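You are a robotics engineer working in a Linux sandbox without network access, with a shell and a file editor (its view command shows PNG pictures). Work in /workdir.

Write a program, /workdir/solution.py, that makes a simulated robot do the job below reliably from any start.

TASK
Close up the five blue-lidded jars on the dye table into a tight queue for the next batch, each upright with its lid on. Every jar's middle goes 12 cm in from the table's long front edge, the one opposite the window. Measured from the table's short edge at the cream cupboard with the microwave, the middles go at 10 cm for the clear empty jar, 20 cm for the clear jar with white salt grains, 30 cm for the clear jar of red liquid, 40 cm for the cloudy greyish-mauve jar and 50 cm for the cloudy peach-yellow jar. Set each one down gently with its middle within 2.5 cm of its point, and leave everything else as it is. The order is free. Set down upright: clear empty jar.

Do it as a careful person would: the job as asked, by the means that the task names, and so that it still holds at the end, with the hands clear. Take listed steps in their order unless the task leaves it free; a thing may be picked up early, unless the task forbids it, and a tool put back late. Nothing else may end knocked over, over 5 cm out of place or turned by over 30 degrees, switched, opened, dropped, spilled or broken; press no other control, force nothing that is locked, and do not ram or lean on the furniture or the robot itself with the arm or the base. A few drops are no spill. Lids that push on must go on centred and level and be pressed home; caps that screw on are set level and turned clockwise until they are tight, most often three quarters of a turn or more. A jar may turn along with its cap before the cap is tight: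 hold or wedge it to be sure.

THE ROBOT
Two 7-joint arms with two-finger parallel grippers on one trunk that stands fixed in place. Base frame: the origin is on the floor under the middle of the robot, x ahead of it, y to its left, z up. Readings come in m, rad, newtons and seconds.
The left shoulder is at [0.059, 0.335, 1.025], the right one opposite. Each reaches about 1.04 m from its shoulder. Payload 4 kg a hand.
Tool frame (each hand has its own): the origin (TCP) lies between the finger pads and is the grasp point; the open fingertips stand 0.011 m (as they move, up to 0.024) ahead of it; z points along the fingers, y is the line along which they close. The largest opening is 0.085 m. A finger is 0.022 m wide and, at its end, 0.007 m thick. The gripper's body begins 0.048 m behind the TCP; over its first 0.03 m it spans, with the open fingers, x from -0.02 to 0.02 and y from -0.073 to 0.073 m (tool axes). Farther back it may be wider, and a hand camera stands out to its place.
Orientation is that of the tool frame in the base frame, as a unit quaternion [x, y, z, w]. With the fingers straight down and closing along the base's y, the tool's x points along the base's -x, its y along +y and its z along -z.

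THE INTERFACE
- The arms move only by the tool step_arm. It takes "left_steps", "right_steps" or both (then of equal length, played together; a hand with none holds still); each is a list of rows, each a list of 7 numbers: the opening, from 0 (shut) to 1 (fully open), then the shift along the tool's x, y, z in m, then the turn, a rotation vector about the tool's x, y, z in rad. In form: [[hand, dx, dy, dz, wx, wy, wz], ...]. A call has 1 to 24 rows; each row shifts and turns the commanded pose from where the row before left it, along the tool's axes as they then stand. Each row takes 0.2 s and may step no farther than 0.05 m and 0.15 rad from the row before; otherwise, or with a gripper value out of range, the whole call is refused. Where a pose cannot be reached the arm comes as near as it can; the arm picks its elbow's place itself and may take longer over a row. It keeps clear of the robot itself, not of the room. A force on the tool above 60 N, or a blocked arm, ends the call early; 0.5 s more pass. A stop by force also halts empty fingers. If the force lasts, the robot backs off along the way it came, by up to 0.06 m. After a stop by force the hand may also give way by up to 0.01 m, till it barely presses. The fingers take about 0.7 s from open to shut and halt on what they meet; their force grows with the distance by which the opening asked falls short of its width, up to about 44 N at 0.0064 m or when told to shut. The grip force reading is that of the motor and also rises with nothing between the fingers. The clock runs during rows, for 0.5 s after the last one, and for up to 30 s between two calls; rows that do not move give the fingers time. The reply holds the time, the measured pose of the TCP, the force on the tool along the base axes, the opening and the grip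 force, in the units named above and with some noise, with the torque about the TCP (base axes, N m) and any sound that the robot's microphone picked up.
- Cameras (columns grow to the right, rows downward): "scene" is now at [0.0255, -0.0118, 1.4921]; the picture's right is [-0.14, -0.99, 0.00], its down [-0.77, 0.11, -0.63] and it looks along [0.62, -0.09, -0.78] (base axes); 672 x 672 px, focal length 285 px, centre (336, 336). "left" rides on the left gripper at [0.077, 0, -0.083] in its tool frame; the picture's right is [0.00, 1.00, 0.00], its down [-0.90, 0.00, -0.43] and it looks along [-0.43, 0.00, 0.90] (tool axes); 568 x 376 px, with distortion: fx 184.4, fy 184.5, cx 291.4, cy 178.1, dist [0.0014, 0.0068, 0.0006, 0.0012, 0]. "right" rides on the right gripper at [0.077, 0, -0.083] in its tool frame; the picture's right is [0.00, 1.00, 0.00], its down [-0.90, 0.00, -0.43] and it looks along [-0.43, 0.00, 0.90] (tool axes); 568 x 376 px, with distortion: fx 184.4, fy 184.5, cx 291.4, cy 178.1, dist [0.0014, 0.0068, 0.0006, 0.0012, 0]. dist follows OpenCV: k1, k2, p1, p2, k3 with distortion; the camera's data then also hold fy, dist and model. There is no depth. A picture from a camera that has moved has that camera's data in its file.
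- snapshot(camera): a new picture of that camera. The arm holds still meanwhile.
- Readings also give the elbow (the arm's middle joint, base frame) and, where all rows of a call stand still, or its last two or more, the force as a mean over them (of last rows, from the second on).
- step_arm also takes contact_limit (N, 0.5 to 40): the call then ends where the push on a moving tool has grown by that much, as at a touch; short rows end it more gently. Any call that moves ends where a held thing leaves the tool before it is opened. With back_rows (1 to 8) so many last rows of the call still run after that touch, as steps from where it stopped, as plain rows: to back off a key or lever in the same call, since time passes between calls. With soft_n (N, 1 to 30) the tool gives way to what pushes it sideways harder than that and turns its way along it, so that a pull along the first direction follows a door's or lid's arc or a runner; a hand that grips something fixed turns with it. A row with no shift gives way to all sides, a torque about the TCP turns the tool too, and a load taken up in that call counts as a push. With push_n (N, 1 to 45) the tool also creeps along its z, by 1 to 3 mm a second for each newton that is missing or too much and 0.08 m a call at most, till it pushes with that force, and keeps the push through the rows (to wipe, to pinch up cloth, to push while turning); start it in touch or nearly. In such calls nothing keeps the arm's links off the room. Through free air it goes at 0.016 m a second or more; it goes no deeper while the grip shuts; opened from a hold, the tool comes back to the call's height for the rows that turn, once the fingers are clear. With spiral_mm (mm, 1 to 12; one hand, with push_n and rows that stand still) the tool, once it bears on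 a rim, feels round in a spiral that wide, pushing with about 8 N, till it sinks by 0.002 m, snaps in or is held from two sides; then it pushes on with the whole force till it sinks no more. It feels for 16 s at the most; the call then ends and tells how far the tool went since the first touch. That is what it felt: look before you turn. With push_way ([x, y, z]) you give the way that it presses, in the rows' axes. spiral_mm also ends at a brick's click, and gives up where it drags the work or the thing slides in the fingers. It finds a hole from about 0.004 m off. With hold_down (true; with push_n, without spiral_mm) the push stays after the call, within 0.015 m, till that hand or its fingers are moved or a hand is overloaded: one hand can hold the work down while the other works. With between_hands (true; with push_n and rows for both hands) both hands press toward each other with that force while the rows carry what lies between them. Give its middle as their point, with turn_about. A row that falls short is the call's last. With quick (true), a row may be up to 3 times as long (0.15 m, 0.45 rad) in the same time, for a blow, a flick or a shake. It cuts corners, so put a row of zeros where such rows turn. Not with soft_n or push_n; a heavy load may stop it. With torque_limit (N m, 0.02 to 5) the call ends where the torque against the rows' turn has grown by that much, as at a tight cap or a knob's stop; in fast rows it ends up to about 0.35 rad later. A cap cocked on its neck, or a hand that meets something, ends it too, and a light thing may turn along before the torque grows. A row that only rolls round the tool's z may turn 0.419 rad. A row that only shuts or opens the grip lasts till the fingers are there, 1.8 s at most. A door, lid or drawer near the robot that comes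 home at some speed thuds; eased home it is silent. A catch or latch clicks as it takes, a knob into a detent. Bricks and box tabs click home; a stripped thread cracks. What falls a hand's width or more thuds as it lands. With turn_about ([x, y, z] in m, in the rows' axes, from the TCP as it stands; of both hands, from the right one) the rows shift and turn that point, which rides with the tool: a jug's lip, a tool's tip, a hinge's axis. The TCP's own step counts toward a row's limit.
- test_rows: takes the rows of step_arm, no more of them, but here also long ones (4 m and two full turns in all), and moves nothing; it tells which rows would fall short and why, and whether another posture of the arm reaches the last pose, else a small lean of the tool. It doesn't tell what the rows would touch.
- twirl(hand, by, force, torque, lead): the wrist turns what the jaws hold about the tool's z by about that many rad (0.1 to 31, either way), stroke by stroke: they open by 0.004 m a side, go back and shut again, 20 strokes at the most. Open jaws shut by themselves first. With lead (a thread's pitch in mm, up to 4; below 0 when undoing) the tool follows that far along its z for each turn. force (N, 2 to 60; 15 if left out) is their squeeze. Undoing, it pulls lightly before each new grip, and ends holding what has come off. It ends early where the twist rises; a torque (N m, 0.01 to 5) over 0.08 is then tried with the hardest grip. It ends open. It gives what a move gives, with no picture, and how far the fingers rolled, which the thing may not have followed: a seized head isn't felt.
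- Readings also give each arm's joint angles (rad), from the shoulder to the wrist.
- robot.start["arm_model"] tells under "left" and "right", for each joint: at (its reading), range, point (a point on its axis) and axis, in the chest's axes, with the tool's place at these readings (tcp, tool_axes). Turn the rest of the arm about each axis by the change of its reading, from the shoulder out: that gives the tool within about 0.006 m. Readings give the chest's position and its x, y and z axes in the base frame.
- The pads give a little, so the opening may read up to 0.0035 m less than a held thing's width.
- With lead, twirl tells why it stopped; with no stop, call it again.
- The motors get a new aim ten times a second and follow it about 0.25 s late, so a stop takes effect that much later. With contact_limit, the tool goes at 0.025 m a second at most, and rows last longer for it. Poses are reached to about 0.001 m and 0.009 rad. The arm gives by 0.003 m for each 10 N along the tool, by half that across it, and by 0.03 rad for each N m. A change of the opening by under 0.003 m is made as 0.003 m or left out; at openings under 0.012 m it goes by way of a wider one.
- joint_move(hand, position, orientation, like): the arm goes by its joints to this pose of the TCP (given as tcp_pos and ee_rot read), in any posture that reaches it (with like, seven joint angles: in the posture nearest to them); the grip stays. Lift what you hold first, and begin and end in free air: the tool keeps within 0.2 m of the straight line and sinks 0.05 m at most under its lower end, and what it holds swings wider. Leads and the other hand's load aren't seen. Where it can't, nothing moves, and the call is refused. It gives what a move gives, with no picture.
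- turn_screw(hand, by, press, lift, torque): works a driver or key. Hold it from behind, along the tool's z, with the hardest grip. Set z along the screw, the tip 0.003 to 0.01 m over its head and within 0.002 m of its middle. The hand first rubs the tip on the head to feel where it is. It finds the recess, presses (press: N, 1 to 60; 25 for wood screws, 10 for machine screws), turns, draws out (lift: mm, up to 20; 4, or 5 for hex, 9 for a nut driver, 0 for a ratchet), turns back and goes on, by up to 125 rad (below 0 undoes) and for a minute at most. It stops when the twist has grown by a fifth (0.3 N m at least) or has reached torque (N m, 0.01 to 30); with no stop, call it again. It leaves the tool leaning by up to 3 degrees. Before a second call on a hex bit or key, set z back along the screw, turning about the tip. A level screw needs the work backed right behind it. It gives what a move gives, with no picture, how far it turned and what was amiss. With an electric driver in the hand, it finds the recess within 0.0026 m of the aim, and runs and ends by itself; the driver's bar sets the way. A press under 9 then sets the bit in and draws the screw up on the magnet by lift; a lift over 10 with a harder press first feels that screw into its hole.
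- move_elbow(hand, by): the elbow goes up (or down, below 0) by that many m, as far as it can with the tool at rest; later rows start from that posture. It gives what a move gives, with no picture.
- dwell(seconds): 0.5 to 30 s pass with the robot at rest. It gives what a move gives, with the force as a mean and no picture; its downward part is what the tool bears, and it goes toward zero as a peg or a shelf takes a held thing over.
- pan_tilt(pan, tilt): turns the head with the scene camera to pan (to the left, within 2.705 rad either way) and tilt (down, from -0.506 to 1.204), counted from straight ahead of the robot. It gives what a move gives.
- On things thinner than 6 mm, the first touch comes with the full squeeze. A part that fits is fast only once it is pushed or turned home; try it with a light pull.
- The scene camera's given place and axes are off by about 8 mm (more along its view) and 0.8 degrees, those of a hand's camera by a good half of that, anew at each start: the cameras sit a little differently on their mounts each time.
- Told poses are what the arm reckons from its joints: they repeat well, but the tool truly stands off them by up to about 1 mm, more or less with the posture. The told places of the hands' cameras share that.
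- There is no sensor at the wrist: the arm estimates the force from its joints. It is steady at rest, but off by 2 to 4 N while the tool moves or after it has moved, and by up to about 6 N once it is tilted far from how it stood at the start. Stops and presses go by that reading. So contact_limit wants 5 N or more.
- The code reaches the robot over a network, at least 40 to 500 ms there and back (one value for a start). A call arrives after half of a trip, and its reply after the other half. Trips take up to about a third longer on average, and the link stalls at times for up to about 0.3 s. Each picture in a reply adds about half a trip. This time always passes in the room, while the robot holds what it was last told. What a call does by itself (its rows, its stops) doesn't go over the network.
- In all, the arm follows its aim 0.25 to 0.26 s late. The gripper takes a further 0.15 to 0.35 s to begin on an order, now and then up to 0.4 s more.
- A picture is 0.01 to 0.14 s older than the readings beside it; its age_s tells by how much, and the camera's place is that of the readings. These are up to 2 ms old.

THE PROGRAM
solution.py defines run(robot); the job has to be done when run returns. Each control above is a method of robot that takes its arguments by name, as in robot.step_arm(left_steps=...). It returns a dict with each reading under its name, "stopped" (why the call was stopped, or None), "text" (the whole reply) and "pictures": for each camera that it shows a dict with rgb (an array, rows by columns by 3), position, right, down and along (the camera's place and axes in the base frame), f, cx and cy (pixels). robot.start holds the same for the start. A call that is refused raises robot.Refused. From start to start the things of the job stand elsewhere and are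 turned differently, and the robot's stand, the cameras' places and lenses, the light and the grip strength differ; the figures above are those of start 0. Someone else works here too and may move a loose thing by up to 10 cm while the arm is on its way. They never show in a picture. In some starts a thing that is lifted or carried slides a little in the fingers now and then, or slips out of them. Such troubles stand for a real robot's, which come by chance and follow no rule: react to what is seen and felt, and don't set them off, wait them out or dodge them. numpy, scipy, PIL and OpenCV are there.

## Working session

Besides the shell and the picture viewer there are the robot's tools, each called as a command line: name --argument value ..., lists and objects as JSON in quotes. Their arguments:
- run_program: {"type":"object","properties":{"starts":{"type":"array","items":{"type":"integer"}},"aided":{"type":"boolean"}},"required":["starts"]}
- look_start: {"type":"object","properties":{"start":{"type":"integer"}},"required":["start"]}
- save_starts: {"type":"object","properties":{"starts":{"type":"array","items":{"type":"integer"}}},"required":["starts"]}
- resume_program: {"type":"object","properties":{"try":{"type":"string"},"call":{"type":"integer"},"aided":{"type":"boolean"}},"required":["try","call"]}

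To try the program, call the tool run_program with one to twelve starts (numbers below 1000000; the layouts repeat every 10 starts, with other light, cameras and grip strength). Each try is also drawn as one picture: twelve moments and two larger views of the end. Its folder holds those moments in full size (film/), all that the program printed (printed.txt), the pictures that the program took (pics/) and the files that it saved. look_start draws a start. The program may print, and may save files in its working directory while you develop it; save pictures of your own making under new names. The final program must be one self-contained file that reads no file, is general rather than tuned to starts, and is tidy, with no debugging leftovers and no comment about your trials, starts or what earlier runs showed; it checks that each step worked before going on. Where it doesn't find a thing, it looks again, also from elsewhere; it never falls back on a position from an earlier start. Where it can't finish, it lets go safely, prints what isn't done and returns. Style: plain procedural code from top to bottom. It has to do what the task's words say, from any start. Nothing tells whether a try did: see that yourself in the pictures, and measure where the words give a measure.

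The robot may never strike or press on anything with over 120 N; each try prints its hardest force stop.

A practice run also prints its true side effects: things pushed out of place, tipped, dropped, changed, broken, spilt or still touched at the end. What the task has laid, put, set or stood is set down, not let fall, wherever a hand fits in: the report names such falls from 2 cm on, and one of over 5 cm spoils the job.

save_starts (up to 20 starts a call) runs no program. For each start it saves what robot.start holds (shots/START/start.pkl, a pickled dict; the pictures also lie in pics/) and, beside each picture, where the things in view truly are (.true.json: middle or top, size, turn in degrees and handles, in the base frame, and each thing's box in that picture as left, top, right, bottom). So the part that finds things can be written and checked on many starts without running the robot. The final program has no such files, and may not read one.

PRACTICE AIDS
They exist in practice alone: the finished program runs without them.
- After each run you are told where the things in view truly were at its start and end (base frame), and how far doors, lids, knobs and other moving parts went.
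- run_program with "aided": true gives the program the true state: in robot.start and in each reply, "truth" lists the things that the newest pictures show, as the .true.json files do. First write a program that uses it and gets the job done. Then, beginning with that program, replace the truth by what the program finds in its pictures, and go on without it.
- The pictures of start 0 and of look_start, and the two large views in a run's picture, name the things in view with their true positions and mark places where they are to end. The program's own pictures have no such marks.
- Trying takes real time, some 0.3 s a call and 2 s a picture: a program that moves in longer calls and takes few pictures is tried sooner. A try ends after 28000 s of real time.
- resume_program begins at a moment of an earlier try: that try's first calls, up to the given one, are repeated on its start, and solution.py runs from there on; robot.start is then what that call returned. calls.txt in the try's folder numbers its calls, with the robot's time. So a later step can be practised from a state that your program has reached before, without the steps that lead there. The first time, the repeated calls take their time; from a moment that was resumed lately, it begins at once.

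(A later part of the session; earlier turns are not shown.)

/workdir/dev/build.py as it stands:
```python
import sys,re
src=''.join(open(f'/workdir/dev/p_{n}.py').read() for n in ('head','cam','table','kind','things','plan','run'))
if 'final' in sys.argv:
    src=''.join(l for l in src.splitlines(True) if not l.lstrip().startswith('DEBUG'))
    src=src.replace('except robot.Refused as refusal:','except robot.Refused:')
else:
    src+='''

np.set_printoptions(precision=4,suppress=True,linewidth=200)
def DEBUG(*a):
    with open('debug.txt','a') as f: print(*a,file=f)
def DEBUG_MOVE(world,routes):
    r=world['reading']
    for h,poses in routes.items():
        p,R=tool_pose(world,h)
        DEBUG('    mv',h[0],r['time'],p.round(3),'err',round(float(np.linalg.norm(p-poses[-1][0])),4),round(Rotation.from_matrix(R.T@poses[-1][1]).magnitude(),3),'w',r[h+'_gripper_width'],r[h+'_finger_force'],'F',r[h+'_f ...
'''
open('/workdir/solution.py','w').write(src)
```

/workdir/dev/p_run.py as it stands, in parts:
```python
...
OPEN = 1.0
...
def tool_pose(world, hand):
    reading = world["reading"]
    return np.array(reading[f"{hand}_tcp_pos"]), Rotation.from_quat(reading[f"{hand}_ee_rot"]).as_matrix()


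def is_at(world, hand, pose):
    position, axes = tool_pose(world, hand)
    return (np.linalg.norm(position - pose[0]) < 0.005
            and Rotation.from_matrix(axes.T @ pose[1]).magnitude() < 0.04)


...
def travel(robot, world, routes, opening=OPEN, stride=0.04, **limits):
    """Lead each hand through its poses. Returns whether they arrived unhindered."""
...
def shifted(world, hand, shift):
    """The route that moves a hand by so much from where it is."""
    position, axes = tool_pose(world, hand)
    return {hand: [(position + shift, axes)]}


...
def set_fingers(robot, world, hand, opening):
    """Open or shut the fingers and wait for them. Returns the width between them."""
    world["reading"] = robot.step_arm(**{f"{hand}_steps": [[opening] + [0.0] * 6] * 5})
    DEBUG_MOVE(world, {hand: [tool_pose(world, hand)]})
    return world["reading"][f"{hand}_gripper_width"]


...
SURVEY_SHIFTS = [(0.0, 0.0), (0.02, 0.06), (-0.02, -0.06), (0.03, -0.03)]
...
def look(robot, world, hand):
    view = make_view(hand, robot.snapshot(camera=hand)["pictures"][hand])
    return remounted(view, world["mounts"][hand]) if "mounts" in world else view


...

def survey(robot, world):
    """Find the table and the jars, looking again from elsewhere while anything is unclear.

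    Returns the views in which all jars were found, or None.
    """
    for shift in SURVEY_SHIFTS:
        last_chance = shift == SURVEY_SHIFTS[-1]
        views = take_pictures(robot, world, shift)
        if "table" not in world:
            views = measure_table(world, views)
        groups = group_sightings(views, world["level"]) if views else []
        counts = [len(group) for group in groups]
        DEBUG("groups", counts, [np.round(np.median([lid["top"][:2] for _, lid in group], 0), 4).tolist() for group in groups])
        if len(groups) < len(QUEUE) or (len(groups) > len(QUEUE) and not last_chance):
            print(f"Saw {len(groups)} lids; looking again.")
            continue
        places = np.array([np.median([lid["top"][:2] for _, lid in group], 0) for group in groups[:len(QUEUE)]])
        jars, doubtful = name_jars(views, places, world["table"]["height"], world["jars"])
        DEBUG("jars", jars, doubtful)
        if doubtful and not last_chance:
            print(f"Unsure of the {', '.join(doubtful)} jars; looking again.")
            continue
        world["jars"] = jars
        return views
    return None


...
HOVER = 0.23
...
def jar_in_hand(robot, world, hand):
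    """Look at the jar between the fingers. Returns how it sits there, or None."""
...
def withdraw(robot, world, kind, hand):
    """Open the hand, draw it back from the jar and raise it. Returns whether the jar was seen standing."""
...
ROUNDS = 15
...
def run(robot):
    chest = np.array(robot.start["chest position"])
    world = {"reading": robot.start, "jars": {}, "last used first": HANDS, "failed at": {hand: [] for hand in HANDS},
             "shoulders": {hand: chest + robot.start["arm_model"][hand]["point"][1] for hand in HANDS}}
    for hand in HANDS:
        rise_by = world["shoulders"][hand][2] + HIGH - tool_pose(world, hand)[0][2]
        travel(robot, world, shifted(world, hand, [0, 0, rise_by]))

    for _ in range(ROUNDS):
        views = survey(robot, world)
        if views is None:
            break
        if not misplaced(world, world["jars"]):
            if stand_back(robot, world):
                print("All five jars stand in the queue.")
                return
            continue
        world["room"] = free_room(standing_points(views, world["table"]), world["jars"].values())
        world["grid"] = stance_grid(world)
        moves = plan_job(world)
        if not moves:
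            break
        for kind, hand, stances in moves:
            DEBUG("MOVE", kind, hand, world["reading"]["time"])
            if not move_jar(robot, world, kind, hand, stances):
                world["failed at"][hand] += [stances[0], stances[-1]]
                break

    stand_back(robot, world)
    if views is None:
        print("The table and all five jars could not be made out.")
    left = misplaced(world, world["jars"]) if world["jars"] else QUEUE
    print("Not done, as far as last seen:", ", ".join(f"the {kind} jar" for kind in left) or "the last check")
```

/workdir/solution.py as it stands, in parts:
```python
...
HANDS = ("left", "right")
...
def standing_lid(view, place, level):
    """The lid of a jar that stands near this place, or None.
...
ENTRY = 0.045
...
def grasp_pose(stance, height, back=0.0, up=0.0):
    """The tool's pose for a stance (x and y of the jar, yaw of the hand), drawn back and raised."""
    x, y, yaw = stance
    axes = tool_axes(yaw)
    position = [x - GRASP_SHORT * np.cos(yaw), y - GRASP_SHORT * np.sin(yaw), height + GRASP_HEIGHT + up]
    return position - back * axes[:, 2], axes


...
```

```bash
cd /workdir && python3 - <<'E'
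def sub(p,pairs):
    s=open(p).read()
    for a,b in pairs:
        assert s.count(a)==1,(p,a,s.count(a))
        s=s.replace(a,b)
    open(p,'w').write(s)
sub('dev/p_run.py',[
('def survey(robot, world):','def survey(robot, world, shifts):'),
('''    for shift in SURVEY_SHIFTS:
        last_chance = shift == SURVEY_SHIFTS[-1]
''','''    for shift in shifts:
        last_chance = shift == shifts[-1]
'''),
('''        counts = [len(group) for group in groups]
        DEBUG("groups", counts,''','''        DEBUG("groups", [len(group) for group in groups],'''),
('''    for _ in range(ROUNDS):
        views = survey(robot, world)
''','''    shifts = SURVEY_SHIFTS
    for _ in range(ROUNDS):
        views = survey(robot, world, shifts)
'''),
('''        if not moves:
            break
''','''        if not moves:
            print("Found no clear way to move a jar; looking again from elsewhere.")
            shifts = shifts[1:]
'''),
('''        print("The table and all five jars could not be made out.")''','''        print("Could not make out the table, the five jars or a way to move them.")'''),
])
E
python3 dev/build.py final; python3 -m pyflakes solution.py 2>&1 | head; awk 'length>120{print FILENAME": "FNR": "length}' solution.py; grep -n -i "debug\|truth\|start [0-9]\|trial" solution.py; python3 - <<'E'
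import ast,re
s=open('/workdir/solution.py').read(); t=ast.parse(s)
names=[]
for n in t.body:
    if isinstance(n,ast.FunctionDef): names.append(n.name)
    elif isinstance(n,ast.Assign): names+=[x.id for x in n.targets if isinstance(x,ast.Name)]
    elif isinstance(n,(ast.Import,ast.ImportFrom)): names+=[a.asname or a.name for a in n.names]
print('used once:',[n for n in names if len(re.findall(r'\b'+n+r'\b',s))<2])
for f in ast.walk(t):
    if isinstance(f,ast.FunctionDef):
        st={x.id for x in ast.walk(f) if isinstance(x,ast.Name) and isinstance(x.ctx,ast.Store)}|{a.arg for a in f.args.args}
        ld={x.id for x in ast.walk(f) if isinstance(x,ast.Name) and isinstance(x.ctx,ast.Load)}
        if st-ld-{'_'}: print(f.name,st-ld)
E
wc -l solution.py; sed -n '/moving the arms/,$p' solution.py
```

```text
python3.13: No module named pyflakes
used once: ['run']
1054 solution.py
# ---------------------------------------------------------------- moving the arms

OPEN = 1.0
LOOSE = 0.93
GRIP = 0.66


def other_hand(hand):
    return "right" if hand == "left" else "left"


def tool_pose(world, hand):
    reading = world["reading"]
    return np.array(reading[f"{hand}_tcp_pos"]), Rotation.from_quat(reading[f"{hand}_ee_rot"]).as_matrix()


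def is_at(world, hand, pose):
    position, axes = tool_pose(world, hand)
    return (np.linalg.norm(position - pose[0]) < 0.005
            and Rotation.from_matrix(axes.T @ pose[1]).magnitude() < 0.04)


def rows_through(pose, poses, opening, stride, swivel=0.1):
    """Rows that lead from one pose through the others, at most `stride` and `swivel` in each."""
    rows = []
    for (position, axes), (target, target_axes) in zip([pose] + poses, poses):
        turn = Rotation.from_matrix(axes.T @ target_axes).as_rotvec()
        count = int(max(np.linalg.norm(target - position) / stride, np.linalg.norm(turn) / swivel)) + 1
        for _ in range(count):
            rows.append([opening] + (np.r_[(target - position) @ axes, turn] / count).tolist())
            axes = axes @ Rotation.from_rotvec(turn / count).as_matrix()
    return rows


def travel(robot, world, routes, opening=OPEN, stride=0.04, **limits):
    """Lead each hand through its poses. Returns whether they arrived unhindered."""
    rows = {hand: rows_through(tool_pose(world, hand), poses, opening, stride) for hand, poses in routes.items()}
    count = max(map(len, rows.values()))
    for hand in rows:
        rows[hand] += [[opening] + [0.0] * 6] * (count - len(rows[hand]))
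    for first in range(0, count, 24):
        steps = {f"{hand}_steps": rows[hand][first:first + 24] for hand in rows}
        try:
            world["reading"] = robot.step_arm(**steps, **limits)
        except robot.Refused:
            return False
        if world["reading"]["stopped"]:
            return False
    return all(is_at(world, hand, poses[-1]) for hand, poses in routes.items())


def shifted(world, hand, shift):
    """The route that moves a hand by so much from where it is."""
    position, axes = tool_pose(world, hand)
    return {hand: [(position + shift, axes)]}


def upright_posture(robot, hand, pose):
    """Joint angles that put the tool at this pose with the elbow up and the wrist unwound."""
    model = robot.start["arm_model"][hand]
    target = pose[0] - robot.start["chest position"]

    def misfit(angles):
        position, axes = np.array(model["tcp"]), np.transpose(model["tool_axes"])
        for point, axis, change in reversed(list(zip(model["point"], model["axis"], angles - model["at"]))):
            turn = Rotation.from_rotvec(np.multiply(axis, change)).as_matrix()
            position, axes = point + turn @ (position - point), turn @ axes
        return np.r_[4 * (position - target), Rotation.from_matrix(axes.T @ pose[1]).as_rotvec(), angles[2]]

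    # A level hand bends up from the forearm, a steep one bends down.
    bend = np.sign(np.arcsin(-pose[1][2, 2]) - np.pi / 4)
    wrist = target - WRIST_BEHIND * pose[1][:, 2] - model["point"][1]
    heading = np.arctan2(wrist[1], wrist[0]) * model["axis"][0][2]
    limits = np.array([2.8, 2.1, 2.8, 2.5, 2.1, 2.0, 2.1])
    fits = [least_squares(misfit, [np.clip(heading, -2, 2), 0.3, 0, 1.7, roll, bend, -roll], bounds=(-limits, limits))
            for roll in (0, -1.5, 1.5)]
    return min(fits, key=lambda fit: fit.cost + 1e-4 * np.sum((fit.x[4:] - [0, 3 * bend, 0]) ** 2)).x


def swing(robot, world, hand, pose):
    """Take a raised, empty hand to another high pose by its joints, or else along a line."""
    if is_at(world, hand, pose):
        return True
    target = {"position": pose[0].tolist(), "orientation": Rotation.from_matrix(pose[1]).as_quat().tolist(),
              "like": upright_posture(robot, hand, pose).tolist()}
    for _ in range(2):
        try:
            world["reading"] = robot.joint_move(hand=hand, **target)
            break
        except robot.Refused:
            travel(robot, world, {hand: [pose]})
    return is_at(world, hand, pose)


def set_fingers(robot, world, hand, opening):
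    """Open or shut the fingers and wait for them. Returns the width between them."""
    world["reading"] = robot.step_arm(**{f"{hand}_steps": [[opening] + [0.0] * 6] * 5})
    return world["reading"][f"{hand}_gripper_width"]


# ---------------------------------------------------------------- surveying the table

HIGH = 0.105
# Per row of pictures: reach ahead, height below HIGH, outward yaw and pitch of the hands.
SURVEY_ROWS = [(0.47, 0.0, 0, 63), (0.55, 0.08, -10, 42), (0.67, 0.0, -20, 60)]
SURVEY_COLUMNS = {"left": (0.32, 0.16, 0.0), "right": (-0.16, -0.32, -0.48)}
SURVEY_SHIFTS = [(0.0, 0.0), (0.02, 0.06), (-0.02, -0.06), (0.03, -0.03)]


def high_pose(world, hand, x, y, below, outward, pitch):
    shoulder = world["shoulders"][hand]
    return (np.array([x, y, shoulder[2] + HIGH - below]),
            tool_axes(np.radians(outward) * np.sign(shoulder[1]), np.radians(pitch)))


def stand_aside(robot, world, hand):
    """Put a hand out of the other's way, where its camera overlooks the table."""
    side = np.sign(world["shoulders"][hand][1])
    return swing(robot, world, hand, high_pose(world, hand, 0.42, 0.54 * side, 0.0, -35, 32))


def look(robot, world, hand):
    view = make_view(hand, robot.snapshot(camera=hand)["pictures"][hand])
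    return remounted(view, world["mounts"][hand]) if "mounts" in world else view


def take_pictures(robot, world, shift):
    """Sweep both hands over the table in three rows and return their cameras' views."""
    views = []
    for row, (x, below, outward, pitch) in enumerate(SURVEY_ROWS):
        for column in (2, 1, 0) if row % 2 else (0, 1, 2):
            poses = {hand: high_pose(world, hand, x + shift[0], SURVEY_COLUMNS[hand][column] + shift[1],
                                     below, outward, pitch) for hand in HANDS}
            if views:
                travel(robot, world, {hand: [poses[hand]] for hand in HANDS})
            elif not all(swing(robot, world, hand, poses[hand]) for hand in world["last used first"]):
                return []
            views += [look(robot, world, hand) for hand in HANDS]
    return views


def measure_table(world, views):
    """Calibrate the cameras on the lids and find the table and the goals. Returns the mended views."""
    level = rough_lid_level(views)
    groups = [] if level is None else group_sightings(views, level)[:len(QUEUE)]
    if len(groups) < 3:
        return []
    mounts, level, _ = calibrate(views, groups, level)
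    views = [remounted(view, mounts[view["camera"]]) for view in views]
    table = find_table(views, level - JAR_HEIGHT)
    if table is None:
        return []
    goals = {kind: on_table(table, QUEUE_DEPTH, along) for kind, along in QUEUE.items()}
    world.update(mounts=mounts, level=level, table=table, goals=goals)
    return views


def survey(robot, world, shifts):
    """Find the table and the jars, looking again from elsewhere while anything is unclear.

    Returns the views in which all jars were found, or None.
    """
    for shift in shifts:
        last_chance = shift == shifts[-1]
        views = take_pictures(robot, world, shift)
        if "table" not in world:
            views = measure_table(world, views)
        groups = group_sightings(views, world["level"]) if views else []
        if len(groups) < len(QUEUE) or (len(groups) > len(QUEUE) and not last_chance):
            print(f"Saw {len(groups)} lids; looking again.")
            continue
        places = np.array([np.median([lid["top"][:2] for _, lid in group], 0) for group in groups[:len(QUEUE)]])
        jars, doubtful = name_jars(views, places, world["table"]["height"], world["jars"])
        if doubtful and not last_chance:
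            print(f"Unsure of the {', '.join(doubtful)} jars; looking again.")
            continue
        world["jars"] = jars
        return views
    return None


def all_as_known(world, views, held=None):
    """Whether every lid in these views is that of a known jar or the one held at this place."""
    tops = np.array([np.r_[place, world["level"]] for place in world["jars"].values()])
    for view in views:
        for lid in find_lids(view, world["level"]):
            pixel = project(view, lid["top"])
            if held is not None:
                size = LID_RADIUS * view["focal"][0] / np.linalg.norm(held - view["position"])
                if np.linalg.norm(project(view, held) - pixel) < size:
                    continue
            pixels = np.linalg.norm(project(view, tops) - pixel, axis=1).min()
            metres = np.linalg.norm(tops - lid["top"], axis=1).min()
            if pixels > 4 and metres > 0.012:
                print("A jar is not where it was.")
                return False
    return True


# ---------------------------------------------------------------- moving one jar

HOVER = 0.23
SLIGHT_LEAN = np.radians(5)


def within_reach(robot, world, hand, stances):
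    """Whether the arm, from where it hovers, can follow the whole move."""
    height = world["table"]["height"]
    picked = stances[np.unique(np.linspace(0, len(stances) - 1, 18).astype(int))]
    poses = [grasp_pose(stances[0], height, ENTRY)] + [grasp_pose(stance, height) for stance in picked]
    poses += [grasp_pose(stances[-1], height, ENTRY, up) for up in (0, HOVER)]
    answer = robot.test_rows(**{f"{hand}_steps": rows_through(tool_pose(world, hand), poses, OPEN, 1, np.pi)})
    return f"{hand} hand would fall short" not in answer


def reach_in(robot, world, kind, hand, yaw):
    """Bring the open fingers round the jar, checking at each step that all stands as it stood."""
    height = world["table"]["height"]
    for back, up in ((ENTRY, HOVER), (ENTRY, 0.11), (ENTRY, 0.05), (ENTRY, 0), (0, 0)):
        pose = grasp_pose(np.r_[world["jars"][kind], yaw], height, back, up)
        world["reached in"] = back < ENTRY
        if not (is_at(world, hand, pose) or travel(robot, world, {hand: [pose]}, stride=0.02)):
            return False
        views = [look(robot, world, camera) for camera in (other_hand(hand), hand)]
        lid = standing_lid(views[1], world["jars"][kind], world["level"])
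        if not all_as_known(world, views):
            return False
        if lid is None and up == HOVER:
            continue
        if lid is None or np.linalg.norm(lid["top"][:2] - world["jars"][kind]) > 0.008:
            print(f"The {kind} jar is not where it was.")
            return False
        world["jars"][kind], world["near scale"] = lid["top"][:2], lid["scale"]
    return True


def jar_in_hand(robot, world, hand):
    """Look at the jar between the fingers. Returns how it sits there, or None."""
    view = look(robot, world, hand)
    position, axes = tool_pose(world, hand)
    heading = axes[:2, 2] / np.linalg.norm(axes[:2, 2])
    seat = position + np.r_[GRASP_SHORT * heading, JAR_HEIGHT - GRASP_HEIGHT]
    for ahead, down in ((0, 0), (0.008, 0.012), (-0.012, 0.012)):
        lid = fit_leaning_lid(view, seat + np.r_[ahead * heading, -down])
        if lid is not None and np.linalg.norm(lid[0] - seat) < 0.03:
            top = view["position"] + world["near scale"] * (lid[0] - view["position"])
            lean = np.linalg.norm(lid[1])
            foot = top - Rotation.from_rotvec(lid[1]).apply([0, 0, JAR_HEIGHT])
            return {"view": view, "top": top, "place": foot[:2] if lean > SLIGHT_LEAN else top[:2],
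                    "above": foot[2] - FOOT_RADIUS * np.sin(lean) - world["table"]["height"],
                    "slid": lean > SLIGHT_LEAN or np.linalg.norm(top - seat) > 0.008}
    return None


def holds_jar(world, hand):
    return 0.059 < world["reading"][f"{hand}_gripper_width"] < 0.079


def set_down(robot, world, hand):
    """Lower the held jar slowly until it stands on the table."""
    for attempt in range(3):
        if not holds_jar(world, hand):
            return
        jar = jar_in_hand(robot, world, hand)
        above = jar["above"] if jar else tool_pose(world, hand)[0][2] - world["table"]["height"] - GRASP_HEIGHT
        if above < (0.002 if attempt else 0.0):
            return
        travel(robot, world, shifted(world, hand, [0, 0, -above - 0.002]), GRIP, stride=0.003, contact_limit=6)


def grip_anew(robot, world, hand, yaw):
    """Stand a jar that has slid on the table, take it properly and lift it again."""
    set_down(robot, world, hand)
    set_fingers(robot, world, hand, LOOSE)
    jar = jar_in_hand(robot, world, hand)
    if jar is None:
        return False
    pose = grasp_pose(np.r_[jar["place"], yaw], world["table"]["height"])
    if not travel(robot, world, {hand: [pose]}, LOOSE, stride=0.006):
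        return False
    set_fingers(robot, world, hand, GRIP)
    return holds_jar(world, hand) and travel(robot, world, shifted(world, hand, [0, 0, CARRY_LIFT]), GRIP)


def carry(robot, world, kind, hand, stances):
    """Carry the gripped jar just over the table, checking it and its way after each stretch."""
    for stretch in [stances[:1]] + np.array_split(stances[1:], len(stances) // 9 + 1):
        poses = [grasp_pose(stance, world["table"]["height"], up=CARRY_LIFT) for stance in stretch]
        arrived = travel(robot, world, {hand: poses}, GRIP, stride=0.016)
        jar = jar_in_hand(robot, world, hand)
        if arrived and jar and jar["slid"]:
            print(f"The {kind} jar has slid; gripping it anew.")
            jar = grip_anew(robot, world, hand, stretch[-1, 2]) and jar_in_hand(robot, world, hand)
        if not (arrived and jar and holds_jar(world, hand)):
            print(f"The {kind} jar is not safely held.")
            return False
        world["jars"][kind] = jar["place"]
        if not all_as_known(world, [jar["view"], look(robot, world, other_hand(hand))], jar["top"]):
            return False
    offset = stances[-1, :2] - jar["place"]
    return np.linalg.norm(offset) < 0.003 or travel(robot, world, shifted(world, hand, np.r_[offset, 0]), GRIP, 0.01)


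def withdraw(robot, world, kind, hand):
    """Open the hand, draw it back from the jar and raise it. Returns whether the jar was seen standing."""
    standing = False
    if world["reached in"]:
        set_fingers(robot, world, hand, OPEN)
        jar = jar_in_hand(robot, world, hand)
        travel(robot, world, shifted(world, hand, -ENTRY * tool_pose(world, hand)[1][:, 2]), stride=0.015)
        lid = jar and standing_lid(look(robot, world, hand), jar["place"], world["level"])
        if lid:
            world["jars"][kind], standing = lid["top"][:2], True
    rise_by = grasp_pose((0, 0, 0), world["table"]["height"], ENTRY, HOVER)[0][2] - tool_pose(world, hand)[0][2]
    travel(robot, world, shifted(world, hand, [0, 0, rise_by]), stride=0.03)
    return standing


def move_jar(robot, world, kind, hand, stances):
    """Make one planned move. Returns whether it went as planned; the hand ends open and raised."""
    hover = grasp_pose(stances[0], world["table"]["height"], ENTRY, HOVER)
    ready = stand_aside(robot, world, other_hand(hand)) and swing(robot, world, hand, hover)
    world["last used first"] = hand, other_hand(hand)
    if not (ready and within_reach(robot, world, hand, stances)):
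        print(f"The {hand} arm cannot make the move with the {kind} jar.")
        return False
    carried = False
    if reach_in(robot, world, kind, hand, stances[0, 2]):
        set_fingers(robot, world, hand, GRIP)
        if holds_jar(world, hand):
            stances = np.vstack([np.r_[world["jars"][kind], stances[0, 2]], stances[1:]])
            carried = carry(robot, world, kind, hand, stances)
            set_down(robot, world, hand)
    standing = withdraw(robot, world, kind, hand)
    return carried and standing and np.linalg.norm(world["jars"][kind] - stances[-1, :2]) < AT_GOAL


# ---------------------------------------------------------------- the job

ROUNDS = 15


def stand_back(robot, world):
    """Take both hands well away. Returns whether the jars still stand where they are known to."""
    for hand in world["last used first"]:
        stand_aside(robot, world, hand)
    return bool(world["jars"]) and all_as_known(world, [look(robot, world, hand) for hand in HANDS])


def run(robot):
    chest = np.array(robot.start["chest position"])
    world = {"reading": robot.start, "jars": {}, "last used first": HANDS, "failed at": {hand: [] for hand in HANDS},
             "shoulders": {hand: chest + robot.start["arm_model"][hand]["point"][1] for hand in HANDS}}
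    for hand in HANDS:
        rise_by = world["shoulders"][hand][2] + HIGH - tool_pose(world, hand)[0][2]
        travel(robot, world, shifted(world, hand, [0, 0, rise_by]))

    shifts = SURVEY_SHIFTS
    for _ in range(ROUNDS):
        views = survey(robot, world, shifts)
        if views is None:
            break
        if not misplaced(world, world["jars"]):
            if stand_back(robot, world):
                print("All five jars stand in the queue.")
                return
            continue
        world["room"] = free_room(standing_points(views, world["table"]), world["jars"].values())
        world["grid"] = stance_grid(world)
        moves = plan_job(world)
        if not moves:
            print("Found no clear way to move a jar; looking again from elsewhere.")
            shifts = shifts[1:]
        for kind, hand, stances in moves:
            if not move_jar(robot, world, kind, hand, stances):
                world["failed at"][hand] += [stances[0], stances[-1]]
                break

    stand_back(robot, world)
    if views is None:
        print("Could not make out the table, the five jars or a way to move them.")
    left = misplaced(world, world["jars"]) if world["jars"] else QUEUE
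    print("Not done, as far as last seen:", ", ".join(f"the {kind} jar" for kind in left) or "the last check")
```

```bash
cd /workdir && python3 - <<'E'
def sub(p,pairs):
    s=open(p).read()
    for a,b in pairs:
        assert s.count(a)==1,(p,a,s.count(a))
        s=s.replace(a,b)
    open(p,'w').write(s)
sub('dev/p_run.py',[
('''GRIP = 0.66
''','''GRIP = 0.66
# Height over the shoulders at which the hands pass over everything on the table.
HIGH = 0.105
'''),
('''HIGH = 0.105
# Per row''','''# Per row'''),
('''def swing(robot, world, hand, pose):
    """Take a raised, empty hand to another high pose by its joints, or else along a line."""
    if is_at(world, hand, pose):
        return True
''','''def raise_hand(robot, world, hand):
    """Raise an empty hand straight up unless it is high already. Returns whether it is high."""
    shoulder_height = world["shoulders"][hand][2]
    rise_by = shoulder_height + HIGH - tool_pose(world, hand)[0][2]
    if rise_by > 0.03:
        travel(robot, world, shifted(world, hand, [0, 0, rise_by]), stride=0.03)
    return tool_pose(world, hand)[0][2] > shoulder_height


def swing(robot, world, hand, pose):
    """Take an empty hand up and over to a high pose, by its joints or else along a line."""
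    if is_at(world, hand, pose):
        return True
    if not raise_hand(robot, world, hand):
        return False
'''),
('''    """Open or shut the fingers and wait for them. Returns the width between them."""''','''    """Open or shut the fingers and wait for them."""'''),
('''    return world["reading"][f"{hand}_gripper_width"]

''','''
'''),
('''print(f"Saw {len(groups)} lids; looking again.")''','''print("The table and its five lids are not plain to see; looking again.")'''),
('''    """Open the hand, draw it back from the jar and raise it. Returns whether the jar was seen standing."""
    standing = False
    if world["reached in"]:
        set_fingers(robot, world, hand, OPEN)
        jar = jar_in_hand(robot, world, hand)
        travel(robot, world, shifted(world, hand, -ENTRY * tool_pose(world, hand)[1][:, 2]), stride=0.015)
        lid = jar and standing_lid(look(robot, world, hand), jar["place"], world["level"])
        if lid:
            world["jars"][kind], standing = lid["top"][:2], True
    rise_by = grasp_pose((0, 0, 0), world["table"]["height"], ENTRY, HOVER)[0][2] - tool_pose(world, hand)[0][2]
    travel(robot, world, shifted(world, hand, [0, 0, rise_by]), stride=0.03)
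    return standing
''','''    """Open the hand and draw it back from the jar. Returns whether the jar is then seen standing free."""
    set_fingers(robot, world, hand, OPEN)
    jar = jar_in_hand(robot, world, hand)
    free = travel(robot, world, shifted(world, hand, -ENTRY * tool_pose(world, hand)[1][:, 2]), stride=0.015)
    lid = jar and standing_lid(look(robot, world, hand), jar["place"], world["level"])
    if lid:
        world["jars"][kind] = lid["top"][:2]
    return free and bool(lid)
'''),
('''    standing = withdraw(robot, world, kind, hand)
''','''    standing = world["reached in"] and withdraw(robot, world, kind, hand)
    raised = raise_hand(robot, world, hand)
'''),
('''    return carried and standing and np.linalg''','''    return carried and standing and raised and np.linalg'''),
('''    for hand in HANDS:
        rise_by = world["shoulders"][hand][2] + HIGH - tool_pose(world, hand)[0][2]
        travel(robot, world, shifted(world, hand, [0, 0, rise_by]))

''',''),
])
E
python3 dev/build.py; sed -n '/^def set_fingers/,/^SURVEY_ROWS/p' solution.py; cat dev/emul.py >> solution.py; python3 -c "import solution"
```

```text
def set_fingers(robot, world, hand, opening):
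    """Open or shut the fingers and wait for them."""
    world["reading"] = robot.step_arm(**{f"{hand}_steps": [[opening] + [0.0] * 6] * 5})
    DEBUG_MOVE(world, {hand: [tool_pose(world, hand)]})


# ---------------------------------------------------------------- surveying the table

# Per row of pictures: reach ahead, height below HIGH, outward yaw and pitch of the hands.
SURVEY_ROWS = [(0.47, 0.0, 0, 63), (0.55, 0.08, -10, 42), (0.67, 0.0, -20, 60)]
```

run_program --starts '[2033,2045,2051,2069]'

```text
start 2033: the program ran to its end; ended at 691 s after 453 calls; force stops 0; side effects: none; picture: runs/015_start2033/film.png
truly, at the start (base frame, m): empty dye jar middle [0.88, 0.317, 0.846], turned -90.0 degrees; dyeing area top [0.96, -0.14, 0.8], turned -90.0 degrees; salt jar middle [0.874, -0.061, 0.846], turned 169.0 degrees; washed scarlet jar middle [0.851, 0.217, 0.846], turned 104.0 degrees; fuchsia dye jar middle [0.752, -0.104, 0.846], turned 83.0 degrees; lemon yellow dye jar middle [0.755, -0.221, 0.846], turned 84.0 degrees; jar lid middle [0.755, -0.221, 0.888], turned 84.0 degrees; jar lid middle [0.752, -0.104, 0.888], turned 83.0 degrees; jar lid middle [0.851, 0.217, 0.888], turned 104.0 degrees; yellow dye bottle middle [0.852, -0.267, 0.885], turned -90.0 degrees; jar lid middle [0.874, -0.061, 0.888], turned 169.0 degrees; fuchsia dye bottle middle [0.856, -0.337, 0.885], turned -90.0 degrees; jar lid middle [0.88, 0.317, 0.888], turned -90.0 degrees; round dye tub middle [0.746, -0.501, 0.846], turned -80.0 degrees; pink cloth bundle middle [0.746, -0.502, 0.834]; turquoise dye bottle middle [0.91, -0.296, 0.885], turned -90.0 degrees
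truly, at the end (base frame, m): empty dye jar middle [0.709, 0.276, 0.846], turned -98.0 degrees; dyeing area top [0.96, -0.14, 0.8], turned -90.0 degrees; salt jar middle [0.711, 0.177, 0.846], turned -162.0 degrees; washed scarlet jar middle [0.71, 0.078, 0.846], turned 104.0 degrees; fuchsia dye jar middle [0.709, -0.023, 0.846], turned 87.0 degrees; lemon yellow dye jar middle [0.708, -0.123, 0.846], turned 83.0 degrees; round dye tub middle [0.746, -0.501, 0.846], turned -80.0 degrees; pink cloth bundle middle [0.746, -0.502, 0.834]
EMULATED moved target red [-0.0232 -0.0625]
A jar is not where it was.
EMULATED slip stop 7
The empty jar is not safely held.
EMULATED moved other red [ 0.0184 -0.017 ]
A jar is not where it was.
EMULATED slip go on 7
The mauve jar has slid; gripping it anew.
All five jars stand in the queue.

start 2045: the program ran to its end; ended at 555 s after 416 calls; force stops 0; side effects: none; picture: runs/015_start2045/film.png
truly, at the start (base frame, m): empty dye jar middle [0.847, 0.217, 0.846], turned 135.0 degrees; dyeing area top [0.91, -0.14, 0.8], turned -90.0 degrees; salt jar middle [0.883, -0.123, 0.846], turned -78.0 degrees; washed scarlet jar middle [0.856, 0.06, 0.846], turned -169.0 degrees; fuchsia dye jar middle [0.717, -0.161, 0.846], turned 100.0 degrees; lemon yellow dye jar middle [0.706, -0.281, 0.846], turned -129.0 degrees; jar lid middle [0.717, -0.161, 0.888], turned 100.0 degrees; jar lid middle [0.706, -0.281, 0.888], turned -129.0 degrees; nozzle cap middle [0.802, -0.267, 0.982], turned -90.0 degrees; jar lid middle [0.847, 0.217, 0.888], turned 135.0 degrees; yellow dye bottle middle [0.802, -0.267, 0.885], turned -90.0 degrees
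truly, at the end (base frame, m): empty dye jar middle [0.657, 0.278, 0.846], turned 128.0 degrees; dyeing area top [0.91, -0.14, 0.8], turned -90.0 degrees; salt jar middle [0.657, 0.178, 0.846], turned -59.0 degrees; washed scarlet jar middle [0.656, 0.077, 0.846], turned -171.0 degrees; fuchsia dye jar middle [0.657, -0.023, 0.846], turned 99.0 degrees; lemon yellow dye jar middle [0.661, -0.121, 0.846], turned -129.0 degrees; round dye tub middle [0.696, -0.501, 0.846], turned -80.0 degrees; pink cloth bundle middle [0.696, -0.502, 0.834]; jar lid middle [0.657, 0.278, 0.888], turned 128.0 degrees
EMULATED moved target mauve [0.0717 0.0155]
A jar is not where it was.
EMULATED slip stop 8
The red jar is not safely held.
EMULATED moved other empty [0.0319 0.0187]
A jar is not where it was.
EMULATED slip go on 7
The empty jar has slid; gripping it anew.
All five jars stand in the queue.

start 2051: the program ran to its end; ended at 638 s after 431 calls; force stops 0; side effects: none; picture: runs/015_start2051/film.png
truly, at the start (base frame, m): empty dye jar middle [0.784, 0.185, 0.846], turned -9.0 degrees; dyeing area top [0.86, -0.19, 0.8], turned -90.0 degrees; salt jar middle [0.77, -0.223, 0.846], turned -90.0 degrees; washed scarlet jar middle [0.759, -0.074, 0.846], turned 141.0 degrees; fuchsia dye jar middle [0.641, -0.293, 0.846], turned 93.0 degrees; lemon yellow dye jar middle [0.601, -0.413, 0.846], turned -90.0 degrees; jar lid middle [0.641, -0.293, 0.888], turned 93.0 degrees; jar lid middle [0.601, -0.413, 0.888], turned -90.0 degrees; nozzle cap middle [0.752, -0.317, 0.982], turned -90.0 degrees; nozzle cap middle [0.756, -0.387, 0.982], turned -90.0 degrees; yellow dye bottle middle [0.752, -0.317, 0.885], turned -90.0 degrees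; jar lid middle [0.77, -0.223, 0.888], turned -90.0 degrees; fuchsia dye bottle middle [0.756, -0.387, 0.885], turned -90.0 degrees; nozzle cap middle [0.81, -0.345, 0.982], turned -90.0 degrees; round dye tub middle [0.646, -0.551, 0.846], turned -80.0 degrees; pink cloth bundle middle [0.646, -0.552, 0.834]
truly, at the end (base frame, m): empty dye jar middle [0.61, 0.229, 0.846], turned -10.0 degrees; dyeing area top [0.86, -0.19, 0.8], turned -90.0 degrees; salt jar middle [0.608, 0.128, 0.846], turned -46.0 degrees; washed scarlet jar middle [0.609, 0.028, 0.846], turned -175.0 degrees; fuchsia dye jar middle [0.611, -0.07, 0.846], turned 167.0 degrees; lemon yellow dye jar middle [0.61, -0.17, 0.846], turned -2.0 degrees; round dye tub middle [0.646, -0.551, 0.846], turned -80.0 degrees; pink cloth bundle middle [0.646, -0.552, 0.834]; red nozzle tip middle [0.756, -0.387, 1.003], turned -90.0 degrees; nozzle cap middle [0.756, -0.387, 0.982], turned -90.0 degrees; red nozzle tip middle [0.752, -0.317, 1.003], turned -90.0 degrees; nozzle cap middle [0.752, -0.317, 0.982], turned -90.0 degrees; jar lid middle [0.61, 0.229, 0.888], turned -10.0 degrees; fuchsia dye bottle middle [0.756, -0.387, 0.885], turned -90.0 degrees
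EMULATED moved target empty [-0.0333 -0.0633]
A jar is not where it was.
EMULATED slip stop 9
The salt jar is not safely held.
EMULATED moved other empty [ 0.0285 -0.0119]
A jar is not where it was.
EMULATED slip go on 8
The red jar has slid; gripping it anew.
All five jars stand in the queue.

start 2069: the program ran to its end; ended at 643 s after 379 calls; force stops 0; side effects: none; picture: runs/015_start2069/film.png
truly, at the start (base frame, m): empty dye jar middle [0.809, 0.238, 0.846], turned -77.0 degrees; dyeing area top [0.91, -0.19, 0.8], turned -90.0 degrees; salt jar middle [0.839, -0.141, 0.846], turned -149.0 degrees; washed scarlet jar middle [0.803, 0.094, 0.846], turned -116.0 degrees; fuchsia dye jar middle [0.664, -0.17, 0.846], turned 164.0 degrees; lemon yellow dye jar middle [0.707, -0.336, 0.846], turned -78.0 degrees; jar lid middle [0.664, -0.17, 0.888], turned 164.0 degrees; jar lid middle [0.707, -0.336, 0.888], turned -78.0 degrees; nozzle cap middle [0.802, -0.317, 0.982], turned -90.0 degrees; nozzle cap middle [0.806, -0.387, 0.982], turned -90.0 degrees; yellow dye bottle middle [0.802, -0.317, 0.885], turned -90.0 degrees; fuchsia dye bottle middle [0.806, -0.387, 0.885], turned -90.0 degrees; nozzle cap middle [0.86, -0.346, 0.982], turned -90.0 degrees; jar lid middle [0.839, -0.141, 0.888], turned -149.0 degrees; round dye tub middle [0.696, -0.551, 0.846], turned -80.0 degrees; pink cloth bundle middle [0.696, -0.552, 0.834]
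truly, at the end (base frame, m): empty dye jar middle [0.66, 0.231, 0.846], turned -76.0 degrees; dyeing area top [0.91, -0.19, 0.8], turned -90.0 degrees; salt jar middle [0.66, 0.13, 0.846], turned -102.0 degrees; washed scarlet jar middle [0.658, 0.03, 0.846], turned -148.0 degrees; fuchsia dye jar middle [0.659, -0.069, 0.846], turned 165.0 degrees; lemon yellow dye jar middle [0.66, -0.169, 0.846], turned -78.0 degrees; round dye tub middle [0.696, -0.551, 0.846], turned -80.0 degrees; pink cloth bundle middle [0.696, -0.552, 0.834]; red nozzle tip middle [0.806, -0.387, 1.003], turned -90.0 degrees; nozzle cap middle [0.806, -0.387, 0.982], turned -90.0 degrees
EMULATED moved target empty [0.0924 0.0182]
The empty jar is not where it was.
EMULATED slip stop 9
The salt jar is not safely held.
EMULATED moved other peach [0.0174 0.0915]
A jar is not where it was.
All five jars stand in the queue.
```

```bash
cd /workdir && python3 dev/summ.py runs/015* 2>&1 | grep -i "none\|refused\|elb0\|False \$" | cut -c1-200; python3 dev/build.py final; awk 'length>120{print FNR": "length}' solution.py; grep -n -i "debug\|truth\|emul" solution.py; python3 -c "import solution"; md5sum solution.py
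```

```text
  red left 46.6          held xy0 dz0..0 lean0 tn99 elb1.37 err2 w0.0000-0.0000 F4  [target red 0.045 0.23 None] placed red False False [-0.0192  0.078 ]
  mauve left 386.5       held xy19 dz-12..1 lean1 tn57 elb1.23 err2 w0.0667-0.0796 F4  [held None] [held None] [held None]
  mauve left 40.6        held xy0 dz0..0 lean0 tn99 elb1.35 err2 w0.0000-0.0000 F4  [target mauve 0.045 0.23 None] placed mauve False False [ 0.1307 -0.1251]
  empty left 333.8       held xy0 dz0..0 lean0 tn99 elb1.37 err2 w0.0000-0.0000 F4  [target empty 0.045 0.23 None] placed empty False False [ 0.1014 -0.0943]
  empty left 45.6        held xy0 dz0..0 lean0 tn99 elb1.35 err2 w0.0000-0.0000 F3  [target empty 0.045 0.23 None] placed empty False False [ 0.1428 -0.1077]
  empty left 51.3        held xy0 dz0..0 lean0 tn99 elb1.32 err2 w0.0000-0.0000 F4  [target empty 0.045 0.23 None] [target empty 0.045 0.11 None] placed empty False False [0.2428 0.0268]
c0fb56b21461eee19e2cc01bb62c8c53  solution.py
```

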